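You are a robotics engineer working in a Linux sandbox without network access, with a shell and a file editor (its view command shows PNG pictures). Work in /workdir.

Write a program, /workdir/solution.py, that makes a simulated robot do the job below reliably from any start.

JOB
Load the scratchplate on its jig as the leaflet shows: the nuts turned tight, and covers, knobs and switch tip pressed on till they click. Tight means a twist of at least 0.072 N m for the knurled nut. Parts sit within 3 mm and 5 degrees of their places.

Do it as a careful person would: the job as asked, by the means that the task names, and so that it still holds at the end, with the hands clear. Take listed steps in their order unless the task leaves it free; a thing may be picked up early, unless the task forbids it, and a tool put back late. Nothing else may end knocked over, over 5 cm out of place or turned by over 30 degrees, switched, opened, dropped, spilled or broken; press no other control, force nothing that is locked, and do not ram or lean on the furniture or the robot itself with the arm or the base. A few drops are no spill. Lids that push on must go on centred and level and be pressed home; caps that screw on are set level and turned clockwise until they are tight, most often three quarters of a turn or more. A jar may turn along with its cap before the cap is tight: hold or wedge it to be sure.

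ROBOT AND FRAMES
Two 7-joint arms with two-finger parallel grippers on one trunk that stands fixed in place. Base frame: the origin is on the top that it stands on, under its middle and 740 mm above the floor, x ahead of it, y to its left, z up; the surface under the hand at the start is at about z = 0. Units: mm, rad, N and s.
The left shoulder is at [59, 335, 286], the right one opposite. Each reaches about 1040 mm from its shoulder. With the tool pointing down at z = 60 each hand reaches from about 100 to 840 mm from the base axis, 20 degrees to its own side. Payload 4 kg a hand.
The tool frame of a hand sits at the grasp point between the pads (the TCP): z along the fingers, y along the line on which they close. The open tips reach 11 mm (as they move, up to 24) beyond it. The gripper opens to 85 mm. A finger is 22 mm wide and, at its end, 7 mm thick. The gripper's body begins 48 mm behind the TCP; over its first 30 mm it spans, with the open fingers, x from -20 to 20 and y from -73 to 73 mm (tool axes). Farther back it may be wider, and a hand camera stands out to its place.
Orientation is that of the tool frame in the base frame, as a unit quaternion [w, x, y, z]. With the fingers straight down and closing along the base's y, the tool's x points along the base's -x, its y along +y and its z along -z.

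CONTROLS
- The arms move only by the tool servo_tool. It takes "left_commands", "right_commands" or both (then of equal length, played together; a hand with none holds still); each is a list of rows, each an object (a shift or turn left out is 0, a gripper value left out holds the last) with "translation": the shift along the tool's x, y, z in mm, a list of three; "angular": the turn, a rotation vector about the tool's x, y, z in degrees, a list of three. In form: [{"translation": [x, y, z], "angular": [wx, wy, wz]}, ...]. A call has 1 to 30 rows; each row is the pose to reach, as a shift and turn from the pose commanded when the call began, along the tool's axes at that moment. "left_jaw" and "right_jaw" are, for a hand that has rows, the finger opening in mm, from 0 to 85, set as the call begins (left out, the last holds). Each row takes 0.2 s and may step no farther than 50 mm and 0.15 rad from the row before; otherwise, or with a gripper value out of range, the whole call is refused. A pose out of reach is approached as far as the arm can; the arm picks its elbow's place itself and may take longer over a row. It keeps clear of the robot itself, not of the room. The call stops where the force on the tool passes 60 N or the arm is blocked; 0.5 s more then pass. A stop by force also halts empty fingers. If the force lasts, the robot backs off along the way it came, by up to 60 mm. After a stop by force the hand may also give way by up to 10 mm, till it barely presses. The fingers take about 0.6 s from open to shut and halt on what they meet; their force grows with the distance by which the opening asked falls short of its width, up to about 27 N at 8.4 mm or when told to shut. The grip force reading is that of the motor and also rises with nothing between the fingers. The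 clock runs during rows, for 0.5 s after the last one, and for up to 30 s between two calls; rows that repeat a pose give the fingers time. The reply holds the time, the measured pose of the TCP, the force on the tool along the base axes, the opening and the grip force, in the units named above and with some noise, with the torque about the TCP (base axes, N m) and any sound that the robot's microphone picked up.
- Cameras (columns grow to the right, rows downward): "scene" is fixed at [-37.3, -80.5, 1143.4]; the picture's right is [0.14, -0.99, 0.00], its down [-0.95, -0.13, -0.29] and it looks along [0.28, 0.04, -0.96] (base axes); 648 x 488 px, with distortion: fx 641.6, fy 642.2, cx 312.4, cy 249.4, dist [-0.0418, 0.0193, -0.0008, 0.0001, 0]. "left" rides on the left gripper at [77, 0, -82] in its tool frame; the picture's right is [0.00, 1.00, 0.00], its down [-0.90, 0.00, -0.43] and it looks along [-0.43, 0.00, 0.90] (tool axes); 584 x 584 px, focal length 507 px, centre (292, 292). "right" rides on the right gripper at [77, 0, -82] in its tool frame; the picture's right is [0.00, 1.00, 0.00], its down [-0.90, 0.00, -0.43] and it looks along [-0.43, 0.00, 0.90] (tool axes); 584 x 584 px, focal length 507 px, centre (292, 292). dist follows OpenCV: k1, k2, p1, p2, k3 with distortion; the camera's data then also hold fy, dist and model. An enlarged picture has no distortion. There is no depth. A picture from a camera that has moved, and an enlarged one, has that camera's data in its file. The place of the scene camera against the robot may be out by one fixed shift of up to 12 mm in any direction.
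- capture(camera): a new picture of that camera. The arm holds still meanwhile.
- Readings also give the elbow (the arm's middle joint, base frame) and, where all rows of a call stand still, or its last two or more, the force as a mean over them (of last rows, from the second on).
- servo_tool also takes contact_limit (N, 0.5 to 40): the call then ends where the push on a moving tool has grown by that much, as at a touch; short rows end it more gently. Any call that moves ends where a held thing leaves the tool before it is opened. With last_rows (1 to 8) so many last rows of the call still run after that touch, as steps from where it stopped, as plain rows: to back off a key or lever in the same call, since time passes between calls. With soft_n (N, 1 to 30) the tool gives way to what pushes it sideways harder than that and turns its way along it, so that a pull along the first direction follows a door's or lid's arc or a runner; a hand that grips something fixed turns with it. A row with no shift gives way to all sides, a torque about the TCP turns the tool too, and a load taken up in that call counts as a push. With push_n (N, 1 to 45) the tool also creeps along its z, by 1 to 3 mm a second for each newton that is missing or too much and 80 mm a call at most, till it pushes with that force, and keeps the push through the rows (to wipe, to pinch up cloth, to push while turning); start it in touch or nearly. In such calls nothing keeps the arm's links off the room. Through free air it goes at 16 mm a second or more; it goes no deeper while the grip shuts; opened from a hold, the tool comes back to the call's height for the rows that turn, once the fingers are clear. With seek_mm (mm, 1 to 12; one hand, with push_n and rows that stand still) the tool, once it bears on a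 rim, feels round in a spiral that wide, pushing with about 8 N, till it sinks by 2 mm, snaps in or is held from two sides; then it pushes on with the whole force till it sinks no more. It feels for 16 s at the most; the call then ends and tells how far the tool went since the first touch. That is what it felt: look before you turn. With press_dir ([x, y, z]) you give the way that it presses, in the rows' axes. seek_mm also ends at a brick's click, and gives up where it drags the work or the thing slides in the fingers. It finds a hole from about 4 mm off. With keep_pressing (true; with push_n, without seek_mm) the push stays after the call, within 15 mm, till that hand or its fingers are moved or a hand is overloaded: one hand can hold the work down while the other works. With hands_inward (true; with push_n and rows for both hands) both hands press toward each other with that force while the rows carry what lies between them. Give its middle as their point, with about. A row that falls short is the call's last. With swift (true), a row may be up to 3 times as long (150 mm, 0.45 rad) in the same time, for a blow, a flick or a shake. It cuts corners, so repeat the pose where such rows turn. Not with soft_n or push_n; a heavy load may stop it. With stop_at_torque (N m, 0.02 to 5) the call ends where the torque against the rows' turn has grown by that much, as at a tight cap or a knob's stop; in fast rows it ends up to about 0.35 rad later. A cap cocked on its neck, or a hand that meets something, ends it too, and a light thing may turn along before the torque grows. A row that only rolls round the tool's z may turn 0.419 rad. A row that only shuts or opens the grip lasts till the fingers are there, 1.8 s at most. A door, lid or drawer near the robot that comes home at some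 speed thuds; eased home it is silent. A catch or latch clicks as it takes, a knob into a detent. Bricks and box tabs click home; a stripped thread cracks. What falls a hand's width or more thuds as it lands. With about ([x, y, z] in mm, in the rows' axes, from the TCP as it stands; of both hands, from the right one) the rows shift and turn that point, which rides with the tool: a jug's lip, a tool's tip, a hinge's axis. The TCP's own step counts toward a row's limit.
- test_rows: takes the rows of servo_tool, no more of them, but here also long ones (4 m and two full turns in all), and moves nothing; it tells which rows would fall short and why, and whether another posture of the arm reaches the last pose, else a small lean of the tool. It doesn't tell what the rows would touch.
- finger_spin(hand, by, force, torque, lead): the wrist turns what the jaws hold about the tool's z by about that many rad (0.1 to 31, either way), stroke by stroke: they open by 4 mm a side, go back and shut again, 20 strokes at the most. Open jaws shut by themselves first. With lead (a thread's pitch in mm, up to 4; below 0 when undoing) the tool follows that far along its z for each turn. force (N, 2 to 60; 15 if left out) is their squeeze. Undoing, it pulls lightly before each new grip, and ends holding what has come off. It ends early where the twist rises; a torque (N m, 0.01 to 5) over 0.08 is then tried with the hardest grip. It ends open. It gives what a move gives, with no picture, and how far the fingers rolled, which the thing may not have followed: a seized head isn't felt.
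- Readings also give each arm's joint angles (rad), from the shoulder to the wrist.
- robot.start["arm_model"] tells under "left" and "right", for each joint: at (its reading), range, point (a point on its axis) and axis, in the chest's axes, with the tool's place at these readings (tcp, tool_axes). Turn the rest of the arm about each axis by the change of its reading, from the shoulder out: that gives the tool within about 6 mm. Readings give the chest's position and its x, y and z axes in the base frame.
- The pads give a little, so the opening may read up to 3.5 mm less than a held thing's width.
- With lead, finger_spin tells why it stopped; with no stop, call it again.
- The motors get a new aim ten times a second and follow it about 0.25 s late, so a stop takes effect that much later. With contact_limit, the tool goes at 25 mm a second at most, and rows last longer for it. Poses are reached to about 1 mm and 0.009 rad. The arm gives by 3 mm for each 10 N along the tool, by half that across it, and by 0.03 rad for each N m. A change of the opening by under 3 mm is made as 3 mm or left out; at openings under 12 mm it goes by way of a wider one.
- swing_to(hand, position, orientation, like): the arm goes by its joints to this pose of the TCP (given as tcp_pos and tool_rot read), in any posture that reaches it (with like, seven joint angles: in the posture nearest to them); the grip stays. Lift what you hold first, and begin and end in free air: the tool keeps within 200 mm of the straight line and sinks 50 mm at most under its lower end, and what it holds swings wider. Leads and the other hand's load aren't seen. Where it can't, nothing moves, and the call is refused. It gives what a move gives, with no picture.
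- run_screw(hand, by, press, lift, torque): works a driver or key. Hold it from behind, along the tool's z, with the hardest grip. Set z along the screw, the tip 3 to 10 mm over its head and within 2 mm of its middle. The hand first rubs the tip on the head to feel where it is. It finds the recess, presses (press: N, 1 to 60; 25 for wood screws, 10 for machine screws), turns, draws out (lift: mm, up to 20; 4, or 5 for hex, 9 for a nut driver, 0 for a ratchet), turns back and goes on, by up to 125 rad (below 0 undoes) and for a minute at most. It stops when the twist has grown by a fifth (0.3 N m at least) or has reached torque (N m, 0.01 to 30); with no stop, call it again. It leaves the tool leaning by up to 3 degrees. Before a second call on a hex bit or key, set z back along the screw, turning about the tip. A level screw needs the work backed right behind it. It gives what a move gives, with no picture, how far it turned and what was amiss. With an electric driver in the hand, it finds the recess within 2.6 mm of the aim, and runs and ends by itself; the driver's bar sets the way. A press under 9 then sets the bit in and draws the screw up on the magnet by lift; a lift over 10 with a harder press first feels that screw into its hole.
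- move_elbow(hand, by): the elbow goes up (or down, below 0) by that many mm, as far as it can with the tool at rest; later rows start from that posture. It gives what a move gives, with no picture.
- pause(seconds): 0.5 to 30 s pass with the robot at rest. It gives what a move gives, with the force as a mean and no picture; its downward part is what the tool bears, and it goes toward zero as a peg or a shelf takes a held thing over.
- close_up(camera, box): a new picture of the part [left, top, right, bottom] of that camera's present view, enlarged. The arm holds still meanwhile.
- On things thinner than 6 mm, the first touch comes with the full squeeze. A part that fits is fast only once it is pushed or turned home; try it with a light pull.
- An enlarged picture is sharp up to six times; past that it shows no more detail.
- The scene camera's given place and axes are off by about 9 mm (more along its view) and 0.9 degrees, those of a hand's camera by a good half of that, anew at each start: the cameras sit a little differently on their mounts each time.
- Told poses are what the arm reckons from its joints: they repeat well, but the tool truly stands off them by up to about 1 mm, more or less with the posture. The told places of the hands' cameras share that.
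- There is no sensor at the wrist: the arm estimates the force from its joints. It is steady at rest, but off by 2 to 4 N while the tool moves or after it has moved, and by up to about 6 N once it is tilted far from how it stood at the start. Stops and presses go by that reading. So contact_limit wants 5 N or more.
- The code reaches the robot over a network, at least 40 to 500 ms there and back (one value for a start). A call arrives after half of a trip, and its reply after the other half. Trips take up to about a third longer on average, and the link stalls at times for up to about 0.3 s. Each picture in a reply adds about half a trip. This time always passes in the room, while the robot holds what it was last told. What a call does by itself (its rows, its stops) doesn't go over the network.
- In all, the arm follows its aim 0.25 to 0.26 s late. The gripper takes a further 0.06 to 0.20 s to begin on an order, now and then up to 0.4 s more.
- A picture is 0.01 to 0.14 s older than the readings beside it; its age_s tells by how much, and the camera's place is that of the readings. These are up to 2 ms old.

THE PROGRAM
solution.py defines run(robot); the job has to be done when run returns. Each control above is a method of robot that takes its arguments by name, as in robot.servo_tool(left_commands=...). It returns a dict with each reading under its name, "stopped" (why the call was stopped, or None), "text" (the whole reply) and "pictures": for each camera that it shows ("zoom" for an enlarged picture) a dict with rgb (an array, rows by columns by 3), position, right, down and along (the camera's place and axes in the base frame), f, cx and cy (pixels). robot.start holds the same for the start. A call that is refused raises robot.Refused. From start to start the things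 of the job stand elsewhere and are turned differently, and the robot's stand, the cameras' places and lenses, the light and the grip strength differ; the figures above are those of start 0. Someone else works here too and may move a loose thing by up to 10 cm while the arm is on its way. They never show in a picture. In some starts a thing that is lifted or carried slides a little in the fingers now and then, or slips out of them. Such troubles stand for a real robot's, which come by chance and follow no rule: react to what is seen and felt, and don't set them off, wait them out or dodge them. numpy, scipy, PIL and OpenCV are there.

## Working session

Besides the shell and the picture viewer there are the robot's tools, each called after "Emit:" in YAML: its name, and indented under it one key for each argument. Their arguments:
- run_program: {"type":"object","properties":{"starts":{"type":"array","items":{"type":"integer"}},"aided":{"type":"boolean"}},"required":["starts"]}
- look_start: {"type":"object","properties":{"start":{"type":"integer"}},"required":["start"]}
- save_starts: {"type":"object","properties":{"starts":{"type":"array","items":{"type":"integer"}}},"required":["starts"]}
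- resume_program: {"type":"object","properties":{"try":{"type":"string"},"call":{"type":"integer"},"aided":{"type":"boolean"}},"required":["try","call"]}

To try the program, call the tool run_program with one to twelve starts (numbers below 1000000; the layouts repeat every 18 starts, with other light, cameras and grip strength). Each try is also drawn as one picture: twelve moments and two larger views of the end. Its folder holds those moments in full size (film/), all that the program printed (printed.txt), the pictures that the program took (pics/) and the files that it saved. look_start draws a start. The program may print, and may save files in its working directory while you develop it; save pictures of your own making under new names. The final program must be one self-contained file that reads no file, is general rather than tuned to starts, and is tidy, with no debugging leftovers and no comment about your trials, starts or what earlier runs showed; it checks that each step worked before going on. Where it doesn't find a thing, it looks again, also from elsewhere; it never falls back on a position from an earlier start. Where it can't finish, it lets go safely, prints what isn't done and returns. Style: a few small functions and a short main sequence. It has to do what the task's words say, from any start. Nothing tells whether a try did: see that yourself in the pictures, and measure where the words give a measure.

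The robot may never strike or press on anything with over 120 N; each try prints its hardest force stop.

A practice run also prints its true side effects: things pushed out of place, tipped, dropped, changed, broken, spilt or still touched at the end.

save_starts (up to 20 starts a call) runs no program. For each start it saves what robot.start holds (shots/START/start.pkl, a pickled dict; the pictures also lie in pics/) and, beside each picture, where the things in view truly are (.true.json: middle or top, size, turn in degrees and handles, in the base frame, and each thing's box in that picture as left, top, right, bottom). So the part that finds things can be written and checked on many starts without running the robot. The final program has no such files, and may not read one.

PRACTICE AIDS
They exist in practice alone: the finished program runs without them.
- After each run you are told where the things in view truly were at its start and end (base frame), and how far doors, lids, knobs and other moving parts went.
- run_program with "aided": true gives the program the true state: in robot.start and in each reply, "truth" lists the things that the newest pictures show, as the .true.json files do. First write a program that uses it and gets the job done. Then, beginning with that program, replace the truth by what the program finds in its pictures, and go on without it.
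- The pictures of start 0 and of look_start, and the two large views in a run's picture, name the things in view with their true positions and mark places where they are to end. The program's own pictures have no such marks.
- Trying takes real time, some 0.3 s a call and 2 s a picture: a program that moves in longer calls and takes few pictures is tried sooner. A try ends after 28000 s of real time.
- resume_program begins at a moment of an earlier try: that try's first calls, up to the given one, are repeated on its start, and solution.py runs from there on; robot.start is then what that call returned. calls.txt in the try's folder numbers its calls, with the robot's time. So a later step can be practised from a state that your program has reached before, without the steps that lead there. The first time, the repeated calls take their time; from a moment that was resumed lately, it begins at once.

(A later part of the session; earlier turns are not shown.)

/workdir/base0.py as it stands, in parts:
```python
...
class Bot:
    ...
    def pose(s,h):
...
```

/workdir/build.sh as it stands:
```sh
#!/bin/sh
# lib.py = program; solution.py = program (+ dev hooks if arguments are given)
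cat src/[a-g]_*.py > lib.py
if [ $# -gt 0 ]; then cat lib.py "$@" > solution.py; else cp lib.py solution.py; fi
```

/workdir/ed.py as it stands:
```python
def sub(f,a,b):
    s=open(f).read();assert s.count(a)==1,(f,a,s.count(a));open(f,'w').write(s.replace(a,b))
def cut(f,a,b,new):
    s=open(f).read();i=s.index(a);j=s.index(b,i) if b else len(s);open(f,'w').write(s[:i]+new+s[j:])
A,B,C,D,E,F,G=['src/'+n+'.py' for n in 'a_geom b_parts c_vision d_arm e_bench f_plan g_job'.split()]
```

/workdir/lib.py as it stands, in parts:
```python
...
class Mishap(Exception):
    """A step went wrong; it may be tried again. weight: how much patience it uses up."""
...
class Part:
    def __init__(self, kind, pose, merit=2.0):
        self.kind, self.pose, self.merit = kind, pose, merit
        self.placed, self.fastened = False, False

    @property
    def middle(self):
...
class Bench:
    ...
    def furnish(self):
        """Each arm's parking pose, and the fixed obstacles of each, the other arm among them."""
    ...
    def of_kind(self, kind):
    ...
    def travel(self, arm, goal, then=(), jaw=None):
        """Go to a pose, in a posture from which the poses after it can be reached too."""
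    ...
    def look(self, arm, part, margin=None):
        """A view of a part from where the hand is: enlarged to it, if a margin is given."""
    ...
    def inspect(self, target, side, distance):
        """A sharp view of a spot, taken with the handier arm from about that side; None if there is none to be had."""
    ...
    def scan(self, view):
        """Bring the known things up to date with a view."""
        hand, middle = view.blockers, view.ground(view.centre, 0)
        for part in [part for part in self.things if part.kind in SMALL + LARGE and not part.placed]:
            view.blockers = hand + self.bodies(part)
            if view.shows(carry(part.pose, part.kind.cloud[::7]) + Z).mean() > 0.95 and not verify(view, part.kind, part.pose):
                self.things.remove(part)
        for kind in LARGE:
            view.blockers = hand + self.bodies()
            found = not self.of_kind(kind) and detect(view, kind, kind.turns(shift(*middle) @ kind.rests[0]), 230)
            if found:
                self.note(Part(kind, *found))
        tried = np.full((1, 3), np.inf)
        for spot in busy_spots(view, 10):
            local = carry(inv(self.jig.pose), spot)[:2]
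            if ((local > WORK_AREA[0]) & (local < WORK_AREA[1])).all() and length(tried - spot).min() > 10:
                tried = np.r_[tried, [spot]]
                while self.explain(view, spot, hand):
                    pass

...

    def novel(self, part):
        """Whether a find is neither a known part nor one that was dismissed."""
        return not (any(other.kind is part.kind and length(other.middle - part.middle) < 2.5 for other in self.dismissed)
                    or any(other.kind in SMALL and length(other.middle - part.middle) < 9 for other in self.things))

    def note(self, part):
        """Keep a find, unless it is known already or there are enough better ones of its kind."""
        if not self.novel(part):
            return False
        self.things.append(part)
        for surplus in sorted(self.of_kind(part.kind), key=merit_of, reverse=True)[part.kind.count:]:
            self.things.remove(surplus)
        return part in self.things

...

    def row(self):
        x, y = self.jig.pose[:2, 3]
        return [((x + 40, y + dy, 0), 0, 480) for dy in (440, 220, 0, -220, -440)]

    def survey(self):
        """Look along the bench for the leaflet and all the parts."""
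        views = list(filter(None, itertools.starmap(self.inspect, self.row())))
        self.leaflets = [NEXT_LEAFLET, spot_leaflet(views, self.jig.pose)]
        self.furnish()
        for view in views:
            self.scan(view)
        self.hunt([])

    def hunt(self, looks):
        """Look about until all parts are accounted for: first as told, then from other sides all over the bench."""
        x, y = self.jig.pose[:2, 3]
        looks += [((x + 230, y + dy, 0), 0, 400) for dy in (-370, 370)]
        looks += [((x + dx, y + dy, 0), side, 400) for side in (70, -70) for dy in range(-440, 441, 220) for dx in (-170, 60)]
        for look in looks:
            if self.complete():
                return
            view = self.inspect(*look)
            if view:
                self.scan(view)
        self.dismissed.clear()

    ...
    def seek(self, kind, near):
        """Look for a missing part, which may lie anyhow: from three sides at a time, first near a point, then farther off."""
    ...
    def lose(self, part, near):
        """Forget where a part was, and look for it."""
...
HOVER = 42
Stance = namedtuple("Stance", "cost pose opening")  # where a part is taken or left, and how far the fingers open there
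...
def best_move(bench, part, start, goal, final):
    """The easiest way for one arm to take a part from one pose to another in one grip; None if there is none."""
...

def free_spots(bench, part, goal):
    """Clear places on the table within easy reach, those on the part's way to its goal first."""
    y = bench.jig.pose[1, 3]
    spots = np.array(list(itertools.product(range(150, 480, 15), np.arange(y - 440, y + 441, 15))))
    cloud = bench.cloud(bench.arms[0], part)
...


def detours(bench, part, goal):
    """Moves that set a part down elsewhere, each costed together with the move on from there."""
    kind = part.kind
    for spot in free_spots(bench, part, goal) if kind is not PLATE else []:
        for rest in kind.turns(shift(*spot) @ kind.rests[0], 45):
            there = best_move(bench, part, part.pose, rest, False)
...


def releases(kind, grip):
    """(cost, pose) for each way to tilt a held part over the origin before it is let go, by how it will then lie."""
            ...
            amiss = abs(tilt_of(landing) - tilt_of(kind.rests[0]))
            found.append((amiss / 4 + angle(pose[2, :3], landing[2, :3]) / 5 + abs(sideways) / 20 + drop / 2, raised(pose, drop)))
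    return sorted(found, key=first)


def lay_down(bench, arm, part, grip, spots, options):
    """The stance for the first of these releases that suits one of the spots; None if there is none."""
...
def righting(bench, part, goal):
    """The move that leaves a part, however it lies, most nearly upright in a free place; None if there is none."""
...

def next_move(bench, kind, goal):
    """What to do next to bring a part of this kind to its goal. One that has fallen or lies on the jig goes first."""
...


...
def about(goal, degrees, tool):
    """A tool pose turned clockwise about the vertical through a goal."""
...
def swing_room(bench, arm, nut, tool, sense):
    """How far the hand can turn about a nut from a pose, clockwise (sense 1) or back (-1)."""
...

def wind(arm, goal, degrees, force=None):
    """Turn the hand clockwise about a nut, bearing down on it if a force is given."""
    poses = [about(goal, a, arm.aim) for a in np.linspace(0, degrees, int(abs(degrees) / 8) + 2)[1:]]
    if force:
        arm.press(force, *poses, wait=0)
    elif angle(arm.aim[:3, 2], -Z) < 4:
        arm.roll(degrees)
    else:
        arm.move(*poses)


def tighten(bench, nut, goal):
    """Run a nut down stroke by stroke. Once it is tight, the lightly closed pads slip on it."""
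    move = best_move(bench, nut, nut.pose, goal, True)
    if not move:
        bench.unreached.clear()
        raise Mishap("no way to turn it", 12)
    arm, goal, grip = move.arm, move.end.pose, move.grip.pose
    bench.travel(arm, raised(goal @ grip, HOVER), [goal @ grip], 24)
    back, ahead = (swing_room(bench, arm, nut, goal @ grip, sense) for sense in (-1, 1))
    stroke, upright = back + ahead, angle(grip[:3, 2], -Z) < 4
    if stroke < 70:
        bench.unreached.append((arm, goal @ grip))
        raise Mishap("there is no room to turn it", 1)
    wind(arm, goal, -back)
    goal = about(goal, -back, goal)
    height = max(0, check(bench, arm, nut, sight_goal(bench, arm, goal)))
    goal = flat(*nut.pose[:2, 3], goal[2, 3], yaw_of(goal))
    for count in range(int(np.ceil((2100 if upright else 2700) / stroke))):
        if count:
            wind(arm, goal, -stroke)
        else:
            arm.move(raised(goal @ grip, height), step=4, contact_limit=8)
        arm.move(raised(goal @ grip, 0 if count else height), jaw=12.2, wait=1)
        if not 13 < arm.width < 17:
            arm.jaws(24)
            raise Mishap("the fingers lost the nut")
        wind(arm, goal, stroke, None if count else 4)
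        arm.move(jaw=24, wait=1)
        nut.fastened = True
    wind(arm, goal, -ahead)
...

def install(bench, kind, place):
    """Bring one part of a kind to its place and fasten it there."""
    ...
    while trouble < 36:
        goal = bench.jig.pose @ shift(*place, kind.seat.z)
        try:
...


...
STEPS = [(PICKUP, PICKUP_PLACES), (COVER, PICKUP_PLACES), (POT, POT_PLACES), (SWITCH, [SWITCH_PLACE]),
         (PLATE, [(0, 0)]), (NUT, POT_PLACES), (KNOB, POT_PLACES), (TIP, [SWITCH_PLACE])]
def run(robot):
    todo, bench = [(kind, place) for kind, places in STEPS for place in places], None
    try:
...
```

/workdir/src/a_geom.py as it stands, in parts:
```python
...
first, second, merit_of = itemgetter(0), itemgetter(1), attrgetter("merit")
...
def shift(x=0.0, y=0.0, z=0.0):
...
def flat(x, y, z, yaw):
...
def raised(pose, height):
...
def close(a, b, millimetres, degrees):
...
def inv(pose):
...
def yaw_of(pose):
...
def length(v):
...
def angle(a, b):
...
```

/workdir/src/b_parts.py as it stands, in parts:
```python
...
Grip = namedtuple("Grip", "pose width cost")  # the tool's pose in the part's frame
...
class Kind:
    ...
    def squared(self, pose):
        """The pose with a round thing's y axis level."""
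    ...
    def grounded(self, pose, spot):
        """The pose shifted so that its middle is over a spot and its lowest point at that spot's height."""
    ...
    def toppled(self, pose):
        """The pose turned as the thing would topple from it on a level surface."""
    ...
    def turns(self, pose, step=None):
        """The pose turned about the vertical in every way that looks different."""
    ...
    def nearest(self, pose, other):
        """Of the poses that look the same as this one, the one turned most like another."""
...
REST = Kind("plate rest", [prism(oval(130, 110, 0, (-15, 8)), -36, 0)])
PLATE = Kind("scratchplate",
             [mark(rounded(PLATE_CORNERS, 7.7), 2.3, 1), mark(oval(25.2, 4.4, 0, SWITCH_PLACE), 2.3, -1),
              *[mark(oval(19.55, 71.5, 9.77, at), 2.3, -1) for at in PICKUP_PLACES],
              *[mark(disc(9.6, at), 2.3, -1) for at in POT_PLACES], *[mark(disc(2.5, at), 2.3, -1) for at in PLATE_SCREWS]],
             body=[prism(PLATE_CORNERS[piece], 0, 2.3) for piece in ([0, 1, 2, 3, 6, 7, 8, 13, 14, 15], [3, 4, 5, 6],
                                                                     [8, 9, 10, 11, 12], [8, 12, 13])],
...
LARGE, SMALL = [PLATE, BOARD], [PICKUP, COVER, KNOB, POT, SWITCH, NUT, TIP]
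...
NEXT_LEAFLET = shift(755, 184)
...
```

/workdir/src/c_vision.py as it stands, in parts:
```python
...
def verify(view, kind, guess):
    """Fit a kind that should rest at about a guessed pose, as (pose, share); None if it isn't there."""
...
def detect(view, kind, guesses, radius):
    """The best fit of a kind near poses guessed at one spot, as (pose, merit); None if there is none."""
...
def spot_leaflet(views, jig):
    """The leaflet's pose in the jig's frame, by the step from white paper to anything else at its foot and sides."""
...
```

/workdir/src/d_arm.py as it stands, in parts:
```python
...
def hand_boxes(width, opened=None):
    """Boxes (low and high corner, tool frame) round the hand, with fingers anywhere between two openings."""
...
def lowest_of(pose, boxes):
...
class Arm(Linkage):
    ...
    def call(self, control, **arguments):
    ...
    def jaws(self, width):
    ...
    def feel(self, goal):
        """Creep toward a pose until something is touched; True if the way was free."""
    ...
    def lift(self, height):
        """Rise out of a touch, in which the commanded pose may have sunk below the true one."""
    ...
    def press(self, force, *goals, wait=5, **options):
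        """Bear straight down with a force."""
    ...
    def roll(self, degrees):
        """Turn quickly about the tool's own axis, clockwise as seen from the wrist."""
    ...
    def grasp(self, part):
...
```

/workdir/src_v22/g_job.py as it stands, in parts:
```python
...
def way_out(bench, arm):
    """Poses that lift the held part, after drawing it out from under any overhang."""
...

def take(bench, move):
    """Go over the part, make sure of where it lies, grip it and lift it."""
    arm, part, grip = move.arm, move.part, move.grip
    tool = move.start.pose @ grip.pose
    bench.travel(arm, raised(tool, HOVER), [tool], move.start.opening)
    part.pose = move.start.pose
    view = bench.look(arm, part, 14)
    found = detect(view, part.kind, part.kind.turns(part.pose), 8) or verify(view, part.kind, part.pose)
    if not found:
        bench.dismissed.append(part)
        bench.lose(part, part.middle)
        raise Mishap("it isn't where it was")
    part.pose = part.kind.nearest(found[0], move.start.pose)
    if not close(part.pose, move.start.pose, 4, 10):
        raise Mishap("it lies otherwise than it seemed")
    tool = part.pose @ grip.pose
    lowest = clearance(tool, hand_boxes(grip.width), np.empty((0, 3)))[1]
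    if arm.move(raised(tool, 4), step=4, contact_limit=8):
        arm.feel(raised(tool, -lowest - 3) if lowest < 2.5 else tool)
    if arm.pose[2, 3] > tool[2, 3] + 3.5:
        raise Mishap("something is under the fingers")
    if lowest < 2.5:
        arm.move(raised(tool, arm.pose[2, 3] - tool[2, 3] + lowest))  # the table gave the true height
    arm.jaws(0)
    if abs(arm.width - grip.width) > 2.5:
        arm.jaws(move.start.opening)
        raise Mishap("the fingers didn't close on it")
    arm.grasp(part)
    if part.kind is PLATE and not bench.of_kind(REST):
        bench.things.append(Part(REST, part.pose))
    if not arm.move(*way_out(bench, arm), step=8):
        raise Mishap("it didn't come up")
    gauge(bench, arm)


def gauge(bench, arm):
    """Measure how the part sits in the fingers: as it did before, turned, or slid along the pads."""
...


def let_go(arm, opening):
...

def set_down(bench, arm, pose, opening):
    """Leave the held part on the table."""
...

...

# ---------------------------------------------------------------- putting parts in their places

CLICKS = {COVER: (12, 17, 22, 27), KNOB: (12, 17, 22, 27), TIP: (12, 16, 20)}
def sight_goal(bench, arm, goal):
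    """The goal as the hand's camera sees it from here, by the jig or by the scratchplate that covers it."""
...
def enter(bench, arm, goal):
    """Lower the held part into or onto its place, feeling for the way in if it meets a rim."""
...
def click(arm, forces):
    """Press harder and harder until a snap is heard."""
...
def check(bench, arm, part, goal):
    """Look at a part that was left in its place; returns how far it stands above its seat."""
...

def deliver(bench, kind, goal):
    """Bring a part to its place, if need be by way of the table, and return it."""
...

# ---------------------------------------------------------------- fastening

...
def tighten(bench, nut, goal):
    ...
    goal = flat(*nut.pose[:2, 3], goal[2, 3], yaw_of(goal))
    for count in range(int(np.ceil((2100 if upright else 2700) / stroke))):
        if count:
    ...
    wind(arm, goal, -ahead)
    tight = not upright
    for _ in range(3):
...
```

```bash
cd /workdir
cat > p6.py <<'EOF'
from ed import *
# ---- planner
sub(F,'''    kind = part.kind
    for spot in free_spots(bench, part, goal) if kind is not PLATE else []:
''','''    kind = part.kind
    for spot in free_spots(bench, part, goal) if kind is not PLATE and within_reach(bench, part) else []:
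''')
sub(F,'''def free_spots(bench''','''def within_reach(bench, part):
    return best_move(bench, part, part.pose, part.pose, False) is not None


def free_spots(bench''')
sub(F,"angle(pose[2, :3], landing[2, :3]) / 5 + abs","(angle(pose[2, :3], landing[2, :3]) / 12) ** 2 + abs")
cut(F,'def next_move',None,'''def clearing(bench, goal):
    """A move that takes away a part which the scratchplate, at its goal, would put out of reach; None if none is due."""
    bench.things.append(Part(PLATE, goal))
    parts = [part for part in bench.things if part.kind in SMALL and not part.placed and not within_reach(bench, part)]
    bench.things.pop()
    return next(filter(None, (righting(bench, part, goal) for part in parts)), None)


def next_move(bench, kind, goal):
    """What to do next to bring a part of this kind to its goal. One that has fallen or lies on the jig goes first."""
    if kind is PLATE and (move := clearing(bench, goal)):
        return move
    parts = [part for part in bench.of_kind(kind) if not part.placed]
    parts = [part for part in parts if part.tumbled or part.middle[2] > 30] or parts
    upright = [part for part in parts if not part.tumbled]
    moves = list(filter(None, (best_move(bench, part, part.pose, goal, True) for part in upright)))
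    if min((move.cost for move in moves), default=np.inf) > 9:
        for part in upright:
            moves += itertools.islice(detours(bench, part, goal), 10)
    moves = moves or list(filter(None, (righting(bench, part, goal) for part in parts if kind is not PLATE)))
    if moves:
        return min(moves, key=first)
    bench.unreached.clear()
    if parts:
        bench.lose(parts[0], parts[0].middle)
    else:
        bench.seek(kind, goal[:3, 3])
    raise Mishap("no way to reach it" if parts else "not found", 6 if parts else 12)
''')
# ---- bench
cut(E,'    def novel','    def note','''    def novel(self, part):
        """Whether a find is neither a known part nor one that has twice proved wrong."""
        wrong = [other for other in self.dismissed if other.kind is part.kind and length(other.middle - part.middle) < 2.5
                 and close(part.kind.nearest(part.pose, other.pose), other.pose, 99, 20)]
        return len(wrong) < 2 and not any(other.kind in SMALL and length(other.middle - part.middle) < 9 for other in self.things)

''')
sub(E,'''        self.things.remove(part)
        self.seek(''','''        self.things.remove(part)
        self.dismissed.append(part)
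        self.seek(''')
sub(E,"        self.placed, self.fastened = False, False\n","        self.placed, self.fastened, self.wound = False, False, 0\n")
sub(E,"        self.hunt([])\n","        self.hunt()\n")
cut(E,'    def row(self)','        for look in looks','''    def survey(self):
        """Look along the bench for the leaflet and all the parts."""
        x, y = self.jig.pose[:2, 3]
        views = list(filter(None, (self.inspect((x + 40, y + dy, 0), 0, 480) for dy in (440, 220, 0, -220, -440))))
        self.leaflets = [NEXT_LEAFLET, spot_leaflet(views, self.jig.pose)]
        self.furnish()
        for view in views:
            self.scan(view)
        self.hunt()

    def hunt(self):
        """Look all over the bench, and from other sides, until all parts are accounted for."""
        x, y = self.jig.pose[:2, 3]
        looks = [((x + 230, y + dy, 0), 0, 400) for dy in (-370, 370)]
        looks += [((x + dx, y + dy, 0), side, 400) for side in (70, -70) for dy in range(-440, 441, 220) for dx in (-170, 60)]
''')
sub(E,'''                self.scan(view)
        self.dismissed.clear()

    def floor''','''                self.scan(view)

    def floor''')
# ---- job
cut(G,'def take(','def gauge','''def take(bench, move):
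    """Go over the part, make sure of where it lies, grip it and lift it."""
    arm, part, grip, kind = move.arm, move.part, move.grip, move.part.kind
    tool = move.start.pose @ grip.pose
    bench.travel(arm, raised(tool, HOVER), [tool], move.start.opening)
    part.pose = move.start.pose
    view = bench.look(arm, part, 14)
    found = part.tumbled and verify(view, kind, part.pose)
    found = found or detect(view, kind, kind.turns(part.pose), 8) or verify(view, kind, part.pose)
    if not found:
        bench.lose(part, part.middle)
        raise Mishap("it isn't where it was")
    part.pose = kind.nearest(found[0], move.start.pose)
    if not close(part.pose, move.start.pose, 4, 10):
        raise Mishap("it lies otherwise than it seemed", 2)
    tool = part.pose @ grip.pose
    lowest = lowest_of(tool, hand_boxes(grip.width))
    if arm.move(raised(tool, 4), step=4, contact_limit=8):
        arm.feel(raised(tool, -lowest - 3) if lowest < 2.5 else tool)
    if arm.pose[2, 3] < tool[2, 3] + 3.5:
        if lowest < 2.5:
            arm.move(raised(tool, arm.pose[2, 3] - tool[2, 3] + lowest))  # the table gave the true height
        arm.jaws(0)
    if abs(arm.width - grip.width) > 2.5:
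        let_go(arm, move.start.opening)
        bench.lose(part, part.middle)
        raise Mishap("the fingers didn't close on it")
    arm.grasp(part)
    if kind is PLATE and not bench.of_kind(REST):
        bench.things.append(Part(REST, part.pose))
    if not arm.move(*way_out(bench, arm), step=8):
        raise Mishap("it didn't come up")


''')
cut(G,'def set_down','# ---------------------------------------------------------------- putting','''def set_down(bench, arm, stance):
    """Leave the held part, and note how it should have come to rest."""
    part, tool = arm.part, stance.pose @ inv(arm.hold)
    bench.travel(arm, raised(tool, HOVER), [tool])
    if arm.move(raised(tool, 5), step=4, contact_limit=8):
        arm.feel(raised(tool, -5))
    let_go(arm, stance.opening)
    part.pose = stance.pose
    spot = np.r_[part.middle[:2], bench.floor(part)]
    part.pose = part.kind.squared(part.kind.grounded(part.kind.toppled(part.pose), spot))


def put_aside(bench, arm):
    """Set the held part down in a free place, or the scratchplate back on its rest."""
    part, grip = arm.part, Grip(inv(arm.hold), arm.width, 0)
    if part.kind is PLATE:
        stance = Stance(0, bench.of_kind(REST)[0].pose, arm.width + 7.5)
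    else:
        stance = lay_down(bench, arm, part, grip, free_spots(bench, part, part.pose)[:12], releases(part.kind, grip))
    if not stance:
        raise Mishap("there is no room to set it down", 12)
    set_down(bench, arm, stance)


def recover(bench):
    """After a mishap: lift the hands, set down what they hold, and look for what has fallen."""
    for arm in bench.arms:
        part = arm.part
        if part:
            arm.jaws(0)
            arm.part = None if arm.width < 1.5 else part
        if arm.pose[2, 3] < 110:
            arm.lift(HOVER)
        if arm.part:
            put_aside(bench, arm)
        elif part:
            bench.lose(part, arm.pose[:3, 3])


''')
cut(G,'def deliver','# ---------------------------------------------------------------- fastening','''def place(bench, move):
    """Take a part, put it in its place, and see that it stays there."""
    arm, part, kind, goal = move.arm, move.part, move.part.kind, move.end.pose
    if kind is PLATE:  # once it is held, the plate hides the jig
        bench.travel(arm, raised(goal @ move.grip.pose, 60), jaw=85)
        goal = sight_goal(bench, arm, goal)
    take(bench, move)
    gauge(bench, arm)
    tool = goal @ inv(arm.hold)
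    bench.travel(arm, raised(tool, kind.seat.rim + 22), [tool])
    goal = goal if kind is PLATE else sight_goal(bench, arm, goal)
    enter(bench, arm, goal)
    part.fastened = click(arm, CLICKS.get(kind, ()))
    let_go(arm, move.end.opening)
    check(bench, arm, part, goal)


def deliver(bench, kind, goal):
    """Bring a part to its place, if need be by way of the table, and return it."""
    for _ in range(6):
        move = next_move(bench, kind, goal)
        if move.final:
            place(bench, move)
            return move.part
        take(bench, move)
        set_down(bench, move.arm, move.end)
    raise Mishap("no grip on it suits its place", 12)


''')
cut(G,'''    for count in range(int(np.ceil((2100''','''    tight = not upright''','''    for count in range(45):
        arm.move(raised(goal @ grip, height), step=4, **({} if count else {"contact_limit": 8}))
        arm.move(jaw=12.2, wait=1)
        XXX
''')
EOF
python p6.py && grep -n "def tighten" -A45 src/g_job.py | head -70; grep -n "q7" runs/022_start34/trace.txt | awk -F'#' '$2+0>=470 && $2+0<=545' | cut -c1-200 | head -80
```

```text
253:def tighten(bench, nut, goal):
254-    """Run a nut down stroke by stroke. Once it is tight, the lightly closed pads slip on it."""
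255-    move = best_move(bench, nut, nut.pose, goal, True)
256-    if not move:
257-        bench.unreached.clear()
258-        raise Mishap("no way to turn it", 12)
259-    arm, goal, grip = move.arm, move.end.pose, move.grip.pose
260-    bench.travel(arm, raised(goal @ grip, HOVER), [goal @ grip], 24)
261-    back, ahead = (swing_room(bench, arm, nut, goal @ grip, sense) for sense in (-1, 1))
262-    stroke, upright = back + ahead, angle(grip[:3, 2], -Z) < 4
263-    if stroke < 70:
264-        bench.unreached.append((arm, goal @ grip))
265-        raise Mishap("there is no room to turn it", 1)
266-    wind(arm, goal, -back)
267-    goal = about(goal, -back, goal)
268-    height = max(0, check(bench, arm, nut, sight_goal(bench, arm, goal)))
269-    goal = flat(*nut.pose[:2, 3], goal[2, 3], yaw_of(goal))
270-    for count in range(45):
271-        arm.move(raised(goal @ grip, height), step=4, **({} if count else {"contact_limit": 8}))
272-        arm.move(jaw=12.2, wait=1)
273-        XXX
274-    tight = not upright
275-    for _ in range(3):
276-        if not tight:
277-            arm.move(shift(*(goal @ grip - arm.aim)[:3, 3]) @ arm.aim)
278-            arm.call("finger_spin", hand=arm.name, by=12, force=15, torque=0.14, lead=0.75)
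279-            tight = "twist" in str(arm.stopped)
280-    let_go(arm, 30)
281-    return check(bench, arm, nut, goal) < 3 and tight
282-
283-
284-def fasten(bench, part, goal):
285-    """Turn or press a placed part home, where that is still to do."""
286-    goal = part.kind.nearest(goal, part.pose)
287-    if part.kind is NUT:
288-        home = tighten(bench, part, goal)
289-    elif part.fastened or (part.kind not in CLICKS and part.pose[2, 3] - goal[2, 3] < 2.2):
290-        home = True
291-    else:
292-        arm = poke(bench, part)
293-        home = check(bench, arm, part, sight_goal(bench, arm, goal)) < 2.2 or part.fastened
294-    if not home:
295-        raise Mishap("it isn't home yet", 6)
296-    part.pose = flat(*part.pose[:2, 3], goal[2, 3], yaw_of(part.pose))
297-
298-
444:  #470 t1073 servo r n2 jaw=12.2 p[221.8, 379.3, 75.4] F[1.8, 3.2, 1.5] w15.1 q3 -0.64 q7 1.23 
445:  #471 t1076 servo r n11  p[227.5, 380.7, 74.9] F[2.8, 0.4, 0.9] w14.5 q3 -0.35 q7 -0.28 
446:  #472 t1077 servo r n1 jaw=24.0 p[226.0, 380.5, 75.0] F[1.2, -1.3, -1.6] w23.5 q3 -0.35 q7 -0.28 
447:  #473 t1080 servo r n11  p[222.2, 378.9, 74.8] F[3.0, -0.3, 2.0] w23.5 q3 -0.65 q7 1.22 
448:  #474 t1082 servo r n2 jaw=12.2 p[222.5, 379.3, 75.0] F[3.0, 3.0, -0.1] w15.1 q3 -0.65 q7 1.22 
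449:  #475 t1085 servo r n11  p[227.9, 381.4, 74.9] F[0.5, 3.6, 0.9] w15.1 q3 -0.36 q7 -0.28 
450:  #476 t1086 servo r n1 jaw=24.0 p[226.6, 380.3, 75.6] F[0.9, -0.5, -0.1] w24.4 q3 -0.36 q7 -0.29 
451:  #477 t1089 servo r n11  p[221.1, 378.7, 74.9] F[0.5, 0.4, 1.0] w24.4 q3 -0.65 q7 1.22 
452:  #478 t1091 servo r n2 jaw=12.2 p[222.0, 379.6, 75.1] F[2.2, 1.5, 1.4] w15.1 q3 -0.65 q7 1.22 
453:  #479 t1094 servo r n11  p[227.4, 380.0, 75.1] F[1.4, 1.1, 0.2] w14.5 q3 -0.36 q7 -0.29 
454:  #480 t1095 servo r n1 jaw=24.0 p[225.9, 380.3, 76.1] F[-0.2, 0.1, 2.3] w23.5 q3 -0.36 q7 -0.29 
455:  #481 t1098 servo r n11  p[221.5, 378.5, 74.8] F[1.4, 0.4, 0.4] w23.5 q3 -0.65 q7 1.22 
456:  #482 t1100 servo r n2 jaw=12.2 p[222.4, 379.3, 75.5] F[1.5, 2.2, -1.4] w14.8 q3 -0.65 q7 1.22 
457:  #483 t1103 servo r n11  p[227.6, 380.6, 75.3] F[3.2, 1.7, 1.0] w14.8 q3 -0.36 q7 -0.29 
458:  #484 t1104 servo r n1 jaw=24.0 p[226.2, 380.5, 75.8] F[-0.5, -1.1, 1.1] w24.1 q3 -0.36 q7 -0.29 
459:  #485 t1107 servo r n11  p[221.9, 378.6, 75.3] F[2.7, -0.2, 1.1] w24.1 q3 -0.65 q7 1.23 
460:  #486 t1108 servo r n2 jaw=12.2 p[222.5, 379.6, 75.6] F[1.5, -1.8, 0.6] w15.1 q3 -0.65 q7 1.23 
461:  #487 t1111 servo r n11  p[227.9, 381.0, 75.3] F[0.7, 0.4, 0.1] w14.5 q3 -0.36 q7 -0.29 
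462:  #488 t1112 servo r n1 jaw=24.0 p[226.2, 380.8, 75.4] F[0.6, -0.6, 1.1] w23.5 q3 -0.36 q7 -0.29 
463:  #489 t1115 servo r n11  p[221.9, 379.1, 75.1] F[0.3, -0.1, 1.8] w23.5 q3 -0.65 q7 1.22 
464:  #490 t1116 servo r n2 jaw=12.2 p[222.6, 379.2, 75.2] F[3.8, 2.8, 2.2] w14.8 q3 -0.65 q7 1.23 
465:  #491 t1119 servo r n11  p[227.5, 380.3, 75.1] F[4.2, 0.1, 0.6] w14.5 q3 -0.37 q7 -0.30 
466:  #492 t1120 servo r n1 jaw=24.0 p[226.0, 380.4, 75.6] F[0.6, -0.5, -1.1] w23.5 q3 -0.37 q7 -0.30 
467:  #493 t1123 servo r n11  p[221.7, 379.1, 75.4] F[0.6, -0.3, 0.5] w23.5 q3 -0.67 q7 1.22 
468:  #494 t1124 servo r n2 jaw=12.2 p[222.5, 379.5, 75.5] F[2.6, 2.3, 0.5] w14.8 q3 -0.67 q7 1.22 
469:  #495 t1127 servo r n11  p[227.2, 380.4, 75.4] F[2.5, 0.4, 0.7] w14.5 q3 -0.37 q7 -0.29 
470:  #496 t1128 servo r n1 jaw=24.0 p[226.3, 380.4, 74.8] F[-0.8, 0.2, 0.0] w24.1 q3 -0.37 q7 -0.29 
471:  #497 t1131 servo r n11  p[221.5, 379.0, 75.8] F[2.0, 0.9, 0.8] w24.1 q3 -0.66 q7 1.23 
472:  #498 t1132 servo r n2 jaw=12.2 p[222.1, 379.6, 75.7] F[2.5, 1.0, 0.8] w14.8 q3 -0.66 q7 1.22 
473:  #499 t1136 servo r n11  p[226.9, 389.2, 79.9] F[1.5, 0.7, -0.5] w12.5 q3 -0.40 q7 -0.23 stopped in row 11 (right hand): the held thing left the tool; the commanded pose is now the measured one
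474:  #500 t1137 servo r n1 jaw=24.0 p[226.7, 389.1, 79.9] F[1.9, 1.3, -0.6] w24.4 q3 -0.40 q7 -0.23 
475:  #501 t1140 servo r n11  p[214.3, 380.1, 79.6] F[2.2, 0.4, 0.2] w24.4 q3 -0.69 q7 1.29 
476:  #502 t1141 servo r n2 jaw=12.2 p[220.7, 380.3, 79.4] F[-1.5, 2.0, 4.7] w12.5 q3 -0.67 q7 1.22 
477:  #503 t1143 servo r n4 jaw=24.0 p[221.1, 380.1, 79.1] F[0.2, -0.1, 1.5] w23.5 q3 -0.67 q7 1.22 
479:  #504 t1145 servo r n3  p[222.0, 379.6, 118.6] F[1.8, -0.1, 1.5] w23.5 q3 -0.66 q7 1.24 
480:  #505 t1149 servo r n10 jaw=24.0 p[225.9, 380.3, 116.5] F[1.4, 0.8, 1.9] w23.5 q3 -0.53 q7 0.37 
481:  #506 t1152 servo r n6  p[223.7, 378.0, 116.3] F[3.7, -1.2, 0.0] w23.5 q3 -0.65 q7 1.24 
484:  #509 t1156 servo r n11 contact_limit=8 p[223.2, 378.7, 75.2] F[-0.6, -3.4, 1.9] w23.5 q3 -0.64 q7 1.23 
485:  #510 t1157 servo r n2 jaw=12.2 p[223.2, 379.1, 76.0] F[1.0, -0.3, 0.3] w14.8 q3 -0.63 q7 1.24 
486:  #511 t1160 servo r n11 push_n=4 p[227.7, 380.5, 73.7] F[1.6, 1.9, 3.6] w14.8 q3 -0.30 q7 -0.27 
487:  #512 t1161 servo r n1 jaw=24.0 p[226.1, 380.6, 73.4] F[4.0, 0.1, 4.0] w23.5 q3 -0.30 q7 -0.27 
488:  #513 t1164 servo r n11  p[223.6, 378.2, 73.5] F[2.8, -1.9, 5.7] w23.5 q3 -0.61 q7 1.24 
489:  #514 t1165 servo r n2 jaw=12.2 p[223.4, 379.1, 73.7] F[2.1, -2.0, 3.9] w14.5 q3 -0.61 q7 1.24 
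490:  #515 t1168 servo r n11  p[227.5, 380.3, 73.8] F[0.0, -0.4, 3.8] w14.8 q3 -0.30 q7 -0.27 
491:  #516 t1170 servo r n1 jaw=24.0 p[225.5, 381.0, 73.3] F[1.5, 0.4, 5.6] w24.1 q3 -0.30 q7 -0.27 
492:  #517 t1172 servo r n11  p[223.3, 377.9, 73.4] F[0.8, -1.5, 2.3] w24.1 q3 -0.61 q7 1.23 
493:  #518 t1174 servo r n2 jaw=12.2 p[223.5, 379.0, 73.8] F[3.8, -0.4, 1.7] w14.5 q3 -0.61 q7 1.24 
494:  #519 t1177 servo r n11  p[228.9, 385.0, 74.7] F[5.2, 10.5, 0.2] w13.9 q3 -0.31 q7 -0.27 
495:  #520 t1180 servo r n1 jaw=24.0 p[229.8, 386.3, 74.5] F[2.0, -0.6, 0.1] w23.5 q3 -0.31 q7 -0.27 
496:  #521 t1182 servo r n11  p[216.2, 377.6, 74.3] F[3.2, 1.8, -0.1] w24.1 q3 -0.62 q7 1.23 
497:  #522 t1184 servo r n2 jaw=12.2 p[219.5, 380.6, 75.3] F[0.6, 7.5, -0.2] w14.5 q3 -0.61 q7 1.23 
498:  #523 t1186 servo r n11  p[225.9, 380.4, 74.1] F[1.7, 1.2, 0.1] w14.8 q3 -0.42 q7 0.24 stopped in row 8 (right hand): the held thing left the tool; the commanded pose is now the measured one
499:  #524 t1187 servo r n1 jaw=24.0 p[225.0, 380.8, 73.8] F[0.4, -0.1, 1.9] w24.4 q3 -0.42 q7 0.24 
500:  #525 t1190 servo r n11  p[220.8, 375.6, 73.8] F[2.9, 1.2, 1.3] w24.4 q3 -0.60 q7 1.72 right hand out of reach, approached as far as the arm can: row 11 (row 11: joint 4 at its end (1 is at the s
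501:  #526 t1192 servo r n4 jaw=12.2 p[221.0, 380.2, 74.6] F[-0.3, 4.2, 0.6] w14.5 q3 -0.51 q7 1.26 
502:  #527 t1195 servo r n11  p[227.4, 380.6, 75.9] F[0.2, 1.5, 0.3] w15.1 q3 -0.21 q7 -0.08 stopped in row 11 (right hand): the held thing left the tool; the commanded pose is now the measured one
503:  #528 t1196 servo r n1 jaw=24.0 p[227.5, 380.6, 75.8] F[0.1, 0.5, 0.3] w24.4 q3 -0.21 q7 -0.08 
504:  #529 t1199 servo r n11  p[222.6, 379.5, 75.9] F[2.5, 0.1, -0.2] w24.4 q3 -0.50 q7 1.40 
505:  #530 t1200 servo r n2 jaw=12.2 p[222.4, 379.5, 74.9] F[1.5, 4.6, 0.0] w14.5 q3 -0.49 q7 1.26 
506:  #531 t1203 servo r n11  p[229.3, 385.8, 79.6] F[3.3, -0.6, 0.7] w11.9 q3 -0.16 q7 -0.21 stopped in row 11 (right hand): the held thing left the tool; the commanded pose is now the measured one
507:  #532 t1204 servo r n1 jaw=24.0 p[228.8, 385.1, 79.8] F[3.4, -0.6, 0.3] w24.1 q3 -0.16 q7 -0.21 
508:  #533 t1208 servo r n11  p[218.3, 381.4, 79.6] F[-0.2, -0.3, 1.1] w24.1 q3 -0.49 q7 1.26 
509:  #534 t1209 servo r n2 jaw=12.2 p[220.7, 380.5, 77.5] F[-2.3, 0.8, 2.5] w14.5 q3 -0.48 q7 1.26 
510:  #535 t1211 servo r n11  p[226.2, 381.0, 79.7] F[3.0, -2.1, 4.0] w12.5 q3 -0.37 q7 0.62 stopped in row 5 (right hand): the held thing left the tool; the commanded pose is now the measured one
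511:  #536 t1212 servo r n1 jaw=24.0 p[226.1, 381.0, 79.4] F[3.0, -2.0, 3.0] w23.5 q3 -0.37 q7 0.62 
512:  #537 t1214 servo r n11  p[221.9, 378.3, 79.0] F[0.1, 0.6, 1.1] w23.5 q3 -0.47 q7 1.67 right hand out of reach, approached as far as the arm can: row 8 (row 8: joint 4 at its end (1 is at the sho
513:  #538 t1216 servo r n4 jaw=12.2 p[223.5, 379.1, 77.8] F[2.1, -0.9, 4.6] w13.9 q3 -0.41 q7 1.27 
514:  #539 t1218 servo r n11  p[224.4, 380.5, 80.0] F[1.7, -0.2, 1.6] w11.9 q3 -0.36 q7 0.94 stopped in row 3 (right hand): the held thing left the tool; the commanded pose is now the measured one
515:  #540 t1219 servo r n1 jaw=24.0 p[224.2, 380.3, 79.0] F[2.8, -0.4, 1.2] w24.1 q3 -0.36 q7 0.94 
516:  #541 t1222 servo r n11  p[222.1, 377.4, 79.5] F[0.6, 0.5, 0.2] w24.1 q3 -0.41 q7 1.70 right hand out of reach, approached as far as the arm can: row 6 (row 6: joint 4 at its end (1 is at the sho
517:  #542 t1224 servo r n4 jaw=12.2 p[223.1, 379.9, 79.2] F[-0.2, 1.3, 6.3] w11.9 q3 -0.31 q7 1.29 
518:  #543 t1226 servo r n4 jaw=24.0 p[223.4, 379.5, 79.3] F[2.3, -2.0, -0.6] w24.4 q3 -0.31 q7 1.29 
520:  #544 t1227 servo r n3  p[222.3, 378.7, 116.3] F[2.1, 0.2, 1.9] w24.4 q3 -0.31 q7 1.29 
521:  #545 t1232 servo r n10 jaw=24.0 p[226.3, 380.4, 118.0] F[2.4, 0.9, 0.0] w24.4 q3 -0.18 q7 0.49 
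```

```bash
cd /workdir && cat > p6.py <<'EOF'
from ed import *
cut(G,'def wind(','def fasten','''def wind(arm, goal, degrees, force=None):
    """Turn the hand clockwise about a nut, bearing down on it if a force is given."""
    poses = [about(goal, a, arm.aim) for a in np.linspace(0, degrees, int(abs(degrees) / 8) + 2)[1:]]
    if force:
        arm.press(force, *poses, wait=0)
    elif angle(arm.aim[:3, 2], -Z) < 4:
        arm.roll(degrees)
    else:
        arm.move(*poses)


def stroke(arm, goal, start, degrees, height):
    """Grip a nut lightly, turn it and let go. Returns how far the hand turned, and whether the nut balked."""
    arm.move(raised(start, height), jaw=12.2, wait=1)
    if not 13 < arm.width < 17:
        arm.jaws(24)
        raise Mishap("the fingers lost the nut")
    wind(arm, goal, degrees, 4 if height else None)
    turned, balked = (yaw_of(start @ inv(arm.aim)) + 45) % 360 - 45, bool(arm.stopped)
    arm.move(jaw=24, wait=1)
    if balked:
        arm.move(about(goal, turned, start))
    return turned, balked


def tighten(bench, nut, goal):
    """Run a nut down stroke by stroke till it is tight. A leaning hand can't feel the twist, and goes on till it slips."""
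    move = best_move(bench, nut, nut.pose, goal, True)
    if not move:
        bench.unreached.clear()
        raise Mishap("no way to turn it", 12)
    arm, goal, grip = move.arm, move.end.pose, move.grip.pose
    bench.travel(arm, raised(goal @ grip, HOVER), [goal @ grip], 24)
    back, ahead = (swing_room(bench, arm, nut, goal @ grip, sense) for sense in (-1, 1))
    if back + ahead < 70:
        bench.unreached.append((arm, goal @ grip))
        raise Mishap("there is no room to turn it", 1)
    wind(arm, goal, -back)
    goal = about(goal, -back, goal)
    height = max(0, check(bench, arm, nut, sight_goal(bench, arm, goal)))
    goal, leaning = flat(*nut.pose[:2, 3], goal[2, 3], yaw_of(goal)), angle(grip[:3, 2], -Z) > 4
    wound = 360 * (THREAD - height) / PITCH if nut.fastened else 0
    arm.move(raised(goal @ grip, height), step=4, contact_limit=8)
    for count in range(45):
        turned, balked = stroke(arm, goal, goal @ grip, back + ahead, 0 if count else height)
        wound, nut.fastened = wound + turned, True
        if wound > 360 * THREAD / PITCH + (400 if leaning and not balked else -200):
            break
        wind(arm, goal, -turned)
    wind(arm, goal, back - turned)
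    tight = leaning
    for _ in range(3):
        if not tight:
            arm.move(shift(*(goal @ grip - arm.aim)[:3, 3]) @ arm.aim)
            arm.call("finger_spin", hand=arm.name, by=12, force=15, torque=0.14, lead=PITCH)
            tight = "twist" in str(arm.stopped)
    let_go(arm, 30)
    return check(bench, arm, nut, sight_goal(bench, arm, goal)) < 3 and tight


''')
sub(G,'''# ---------------------------------------------------------------- fastening

''','''# ---------------------------------------------------------------- fastening

THREAD, PITCH = 4.8, 0.75  # how far a nut runs down, and how far at each turn


''')
sub(G,"def install(bench, kind, place):","def install(bench, kind, spot):")
sub(G,"shift(*place, kind.seat.z)","shift(*spot, kind.seat.z)")
sub(G,"[(kind, place) for kind, places in STEPS for place in places]","[(kind, spot) for kind, spots in STEPS for spot in spots]")
EOF
python p6.py && ./build.sh dev.py && export OMP_NUM_THREADS=1 OPENBLAS_NUM_THREADS=1 && (timeout 550 python fake.py v 16 > fa.txt 2>&1 & timeout 550 python t_scan2.py 1 2 3 4 5 6 > fb.txt 2>&1; wait); cut -c1-200 fa.txt; cut -c1-250 fb.txt
```

```text
pickup   l cost 3.1  w14.4 from [401. 486.] lean 0 open+14 to [310. 539.] lean 0 open+14  plan 0.3s t53 sw1 q3 -0.29 
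pickup   r cost 5.7 STAGE w14.4 from [142. 204.] lean 10 open+14 to [436. 210.] lean 10 open+14  plan 6.1s t75 sw1 q3 0.00 
pickup   l cost 2.6  w14.4 from [435. 211.] lean 0 open+14 to [310. 487.] lean 0 open+14  plan 0.3s t105 sw1 q3 0.24 
pickup   l cost 12.5  w66 from [122. 435.] lean 31 open+14 to [310. 434.] lean 31 open+14  plan 2.5s t133 sw1 q3 -0.16 
cover    l cost 3.1  w18.3 from [352. -29.] lean 0 open+14 to [310. 539.] lean 0 open+14  plan 0.5s t155 sw1 q3 0.09 
cover    l cost 3.2  w18.3 from [507. 137.] lean 0 open+14 to [310. 487.] lean 0 open+14  plan 0.6s t183 sw1 q3 -0.14 
cover    l cost 3.5  w18.3 from [465.  60.] lean 0 open+14 to [310. 433.] lean 0 open+14  plan 0.3s t209 sw1 q3 -0.14 
potentio l cost 4.4  w9.3 from [ -1. 787.] lean 10 open+14 to [237. 423.] lean 10 open+14  plan 0.5s t237 sw1 q3 -0.16 tab 0
potentio l cost 6.8  w9.3 from [426. 680.] lean 20 open+14 to [226. 379.] lean 20 open+14  plan 0.3s t260 sw1 q3 0.97 tab 45
potentio l cost 7.2  w9.3 from [179. 609.] lean 20 open+14 to [234. 334.] lean 20 open+14  plan 0.2s t289 sw1 q3 -0.99 tab -30
switch   l cost 4.1  w14 from [130. 655.] lean 10 open+14 to [228. 474.] lean 10 open+14  plan 0.1s t318 sw1 q3 0.75 
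scratchp l cost 4.4  w33.6 from [281. 820.] lean 0 open+8 to [301. 460.] lean 0 open+8  plan 15.5s t339 sw1 q3 0.24 
nut      l cost 8.7  w14.8 from [191.  90.] lean 20 open+14 to [240. 423.] lean 20 open+14  plan 2.5s t366 sw1 q3 -0.07 
    room left 65 20
    room left 75 20
nut      r cost 7.3  w14.8 from [271.  66.] lean 10 open+14 to [225. 382.] lean 10 open+14  plan 2.9s t617 sw1 q3 -0.30 
    room right 45 10
    room right 35 10
nut      r cost 4.4  w14.8 from [230.  78.] lean 0 open+14 to [234. 334.] lean 0 open+14  plan 2.1s t939 sw2 q3 -1.19 
    room right 135 0
    room right 135 0
knob     l cost 3.4  w19.6 from [362. 242.] lean 10 open+14 to [239. 422.] lean 10 open+14  plan 4.3s t1063 sw2 q3 0.00 
   Q3 1.78 right ['place', 'take', 'travel', 'park', 'move'] [-1.46  0.78 -1.53  1.52  0.77  1.58 -0.73]
knob     r cost 3.4  w19.6 from [234. 257.] lean 10 open+14 to [226. 380.] lean 10 open+14  plan 2.1s t1104 sw3 q3 0.00 
knob     r cost 6.3  w19.6 from [179. 336.] lean 10 open+14 to [233. 334.] lean 10 open+14  plan 1.8s t1135 sw3 q3 -0.61 
switch t r cost 18.6  w10.4 from [388. 146.] lean 55 open+14 to [237. 461.] lean 31 open+14  plan 18.3s t1159 sw3 q3 -0.30 
start 16 sim 1208 calls 491 swings 4 max q3 1.53 cpu 100
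start 1 time 53 spots [74] complete True board [(1.26, array([ 459., -315.,   10.]))]
   cover 1.51, cover 1.53, cover 1.58, knob 1.22 ?[ 605. -261.], knob 1.30, knob 1.62, nut 1.61, nut 1.64, nut 1.69, pickup 1.49, pickup 1.51, pickup 1.52, potent 1.21, potent 1.27, potent 1.32, scratc 1.59, switch 1.50 ?[ 338. -351.], switch 1.55
start 2 time 41 spots [58] complete True board [(1.4, array([ 371., -240.,   10.]))]
   cover 1.55, cover 1.63, cover 1.63, knob 1.33 ?[ 419. -310.], knob 1.41, knob 1.69, nut 1.64, nut 1.67, nut 1.70, pickup 1.44, pickup 1.45, pickup 1.52, potent 1.26, potent 1.27, potent 1.46, scratc 1.57, switch 1.55 ?[ 385. -121.], switch 1.58
start 3 time 42 spots [60] complete True board [(1.5, array([257., -59.,  10.]))]
   cover 1.62, cover 1.69, cover 1.76, knob 1.35, knob 1.56, knob 1.66, nut 1.67, nut 1.68, nut 1.75, pickup 1.46, pickup 1.53, pickup 1.55, potent 1.35, potent 1.36, potent 1.43, scratc 1.49, switch 1.52, switch 1.56 ?[390. -96.]
start 4 time 39 spots [53] complete True board [(1.34, array([ 384., -109.,   10.]))]
   cover 1.64, cover 1.65, cover 1.72, knob 1.42, knob 1.50, knob 1.55, nut 1.66, nut 1.69, nut 1.70, pickup 1.51, pickup 1.58, pickup 1.59, potent 1.17, potent 1.19, potent 1.30, scratc 1.54, switch 1.52, switch 1.73 ?[448.  65.]
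start 5 time 43 spots [59] complete True board [(1.22, array([ 217., -212.,   10.]))]
   cover 1.52, cover 1.58, cover 1.64, knob 1.32, knob 1.51, knob 1.63 ?[ 468. -177.], nut 1.56, nut 1.59, nut 1.61, pickup 1.35, pickup 1.51, pickup 1.59, potent 1.28, potent 1.34, potent 1.53, scratc 1.44, switch 1.31 ?[194. -38.], switch 1.54
start 6 time 39 spots [58] complete True board [(1.4, array([ 282., -274.,   10.]))]
   cover 1.64, cover 1.66, cover 1.73, knob 1.35 ?[417.  62.], knob 1.59, knob 1.64, nut 1.58, nut 1.60, nut 1.64, pickup 1.36, pickup 1.54, pickup 1.63, potent 1.20, potent 1.24, potent 1.33, scratc 1.57, switch 1.66 ?[ 294. -213.], switch 1.68
```

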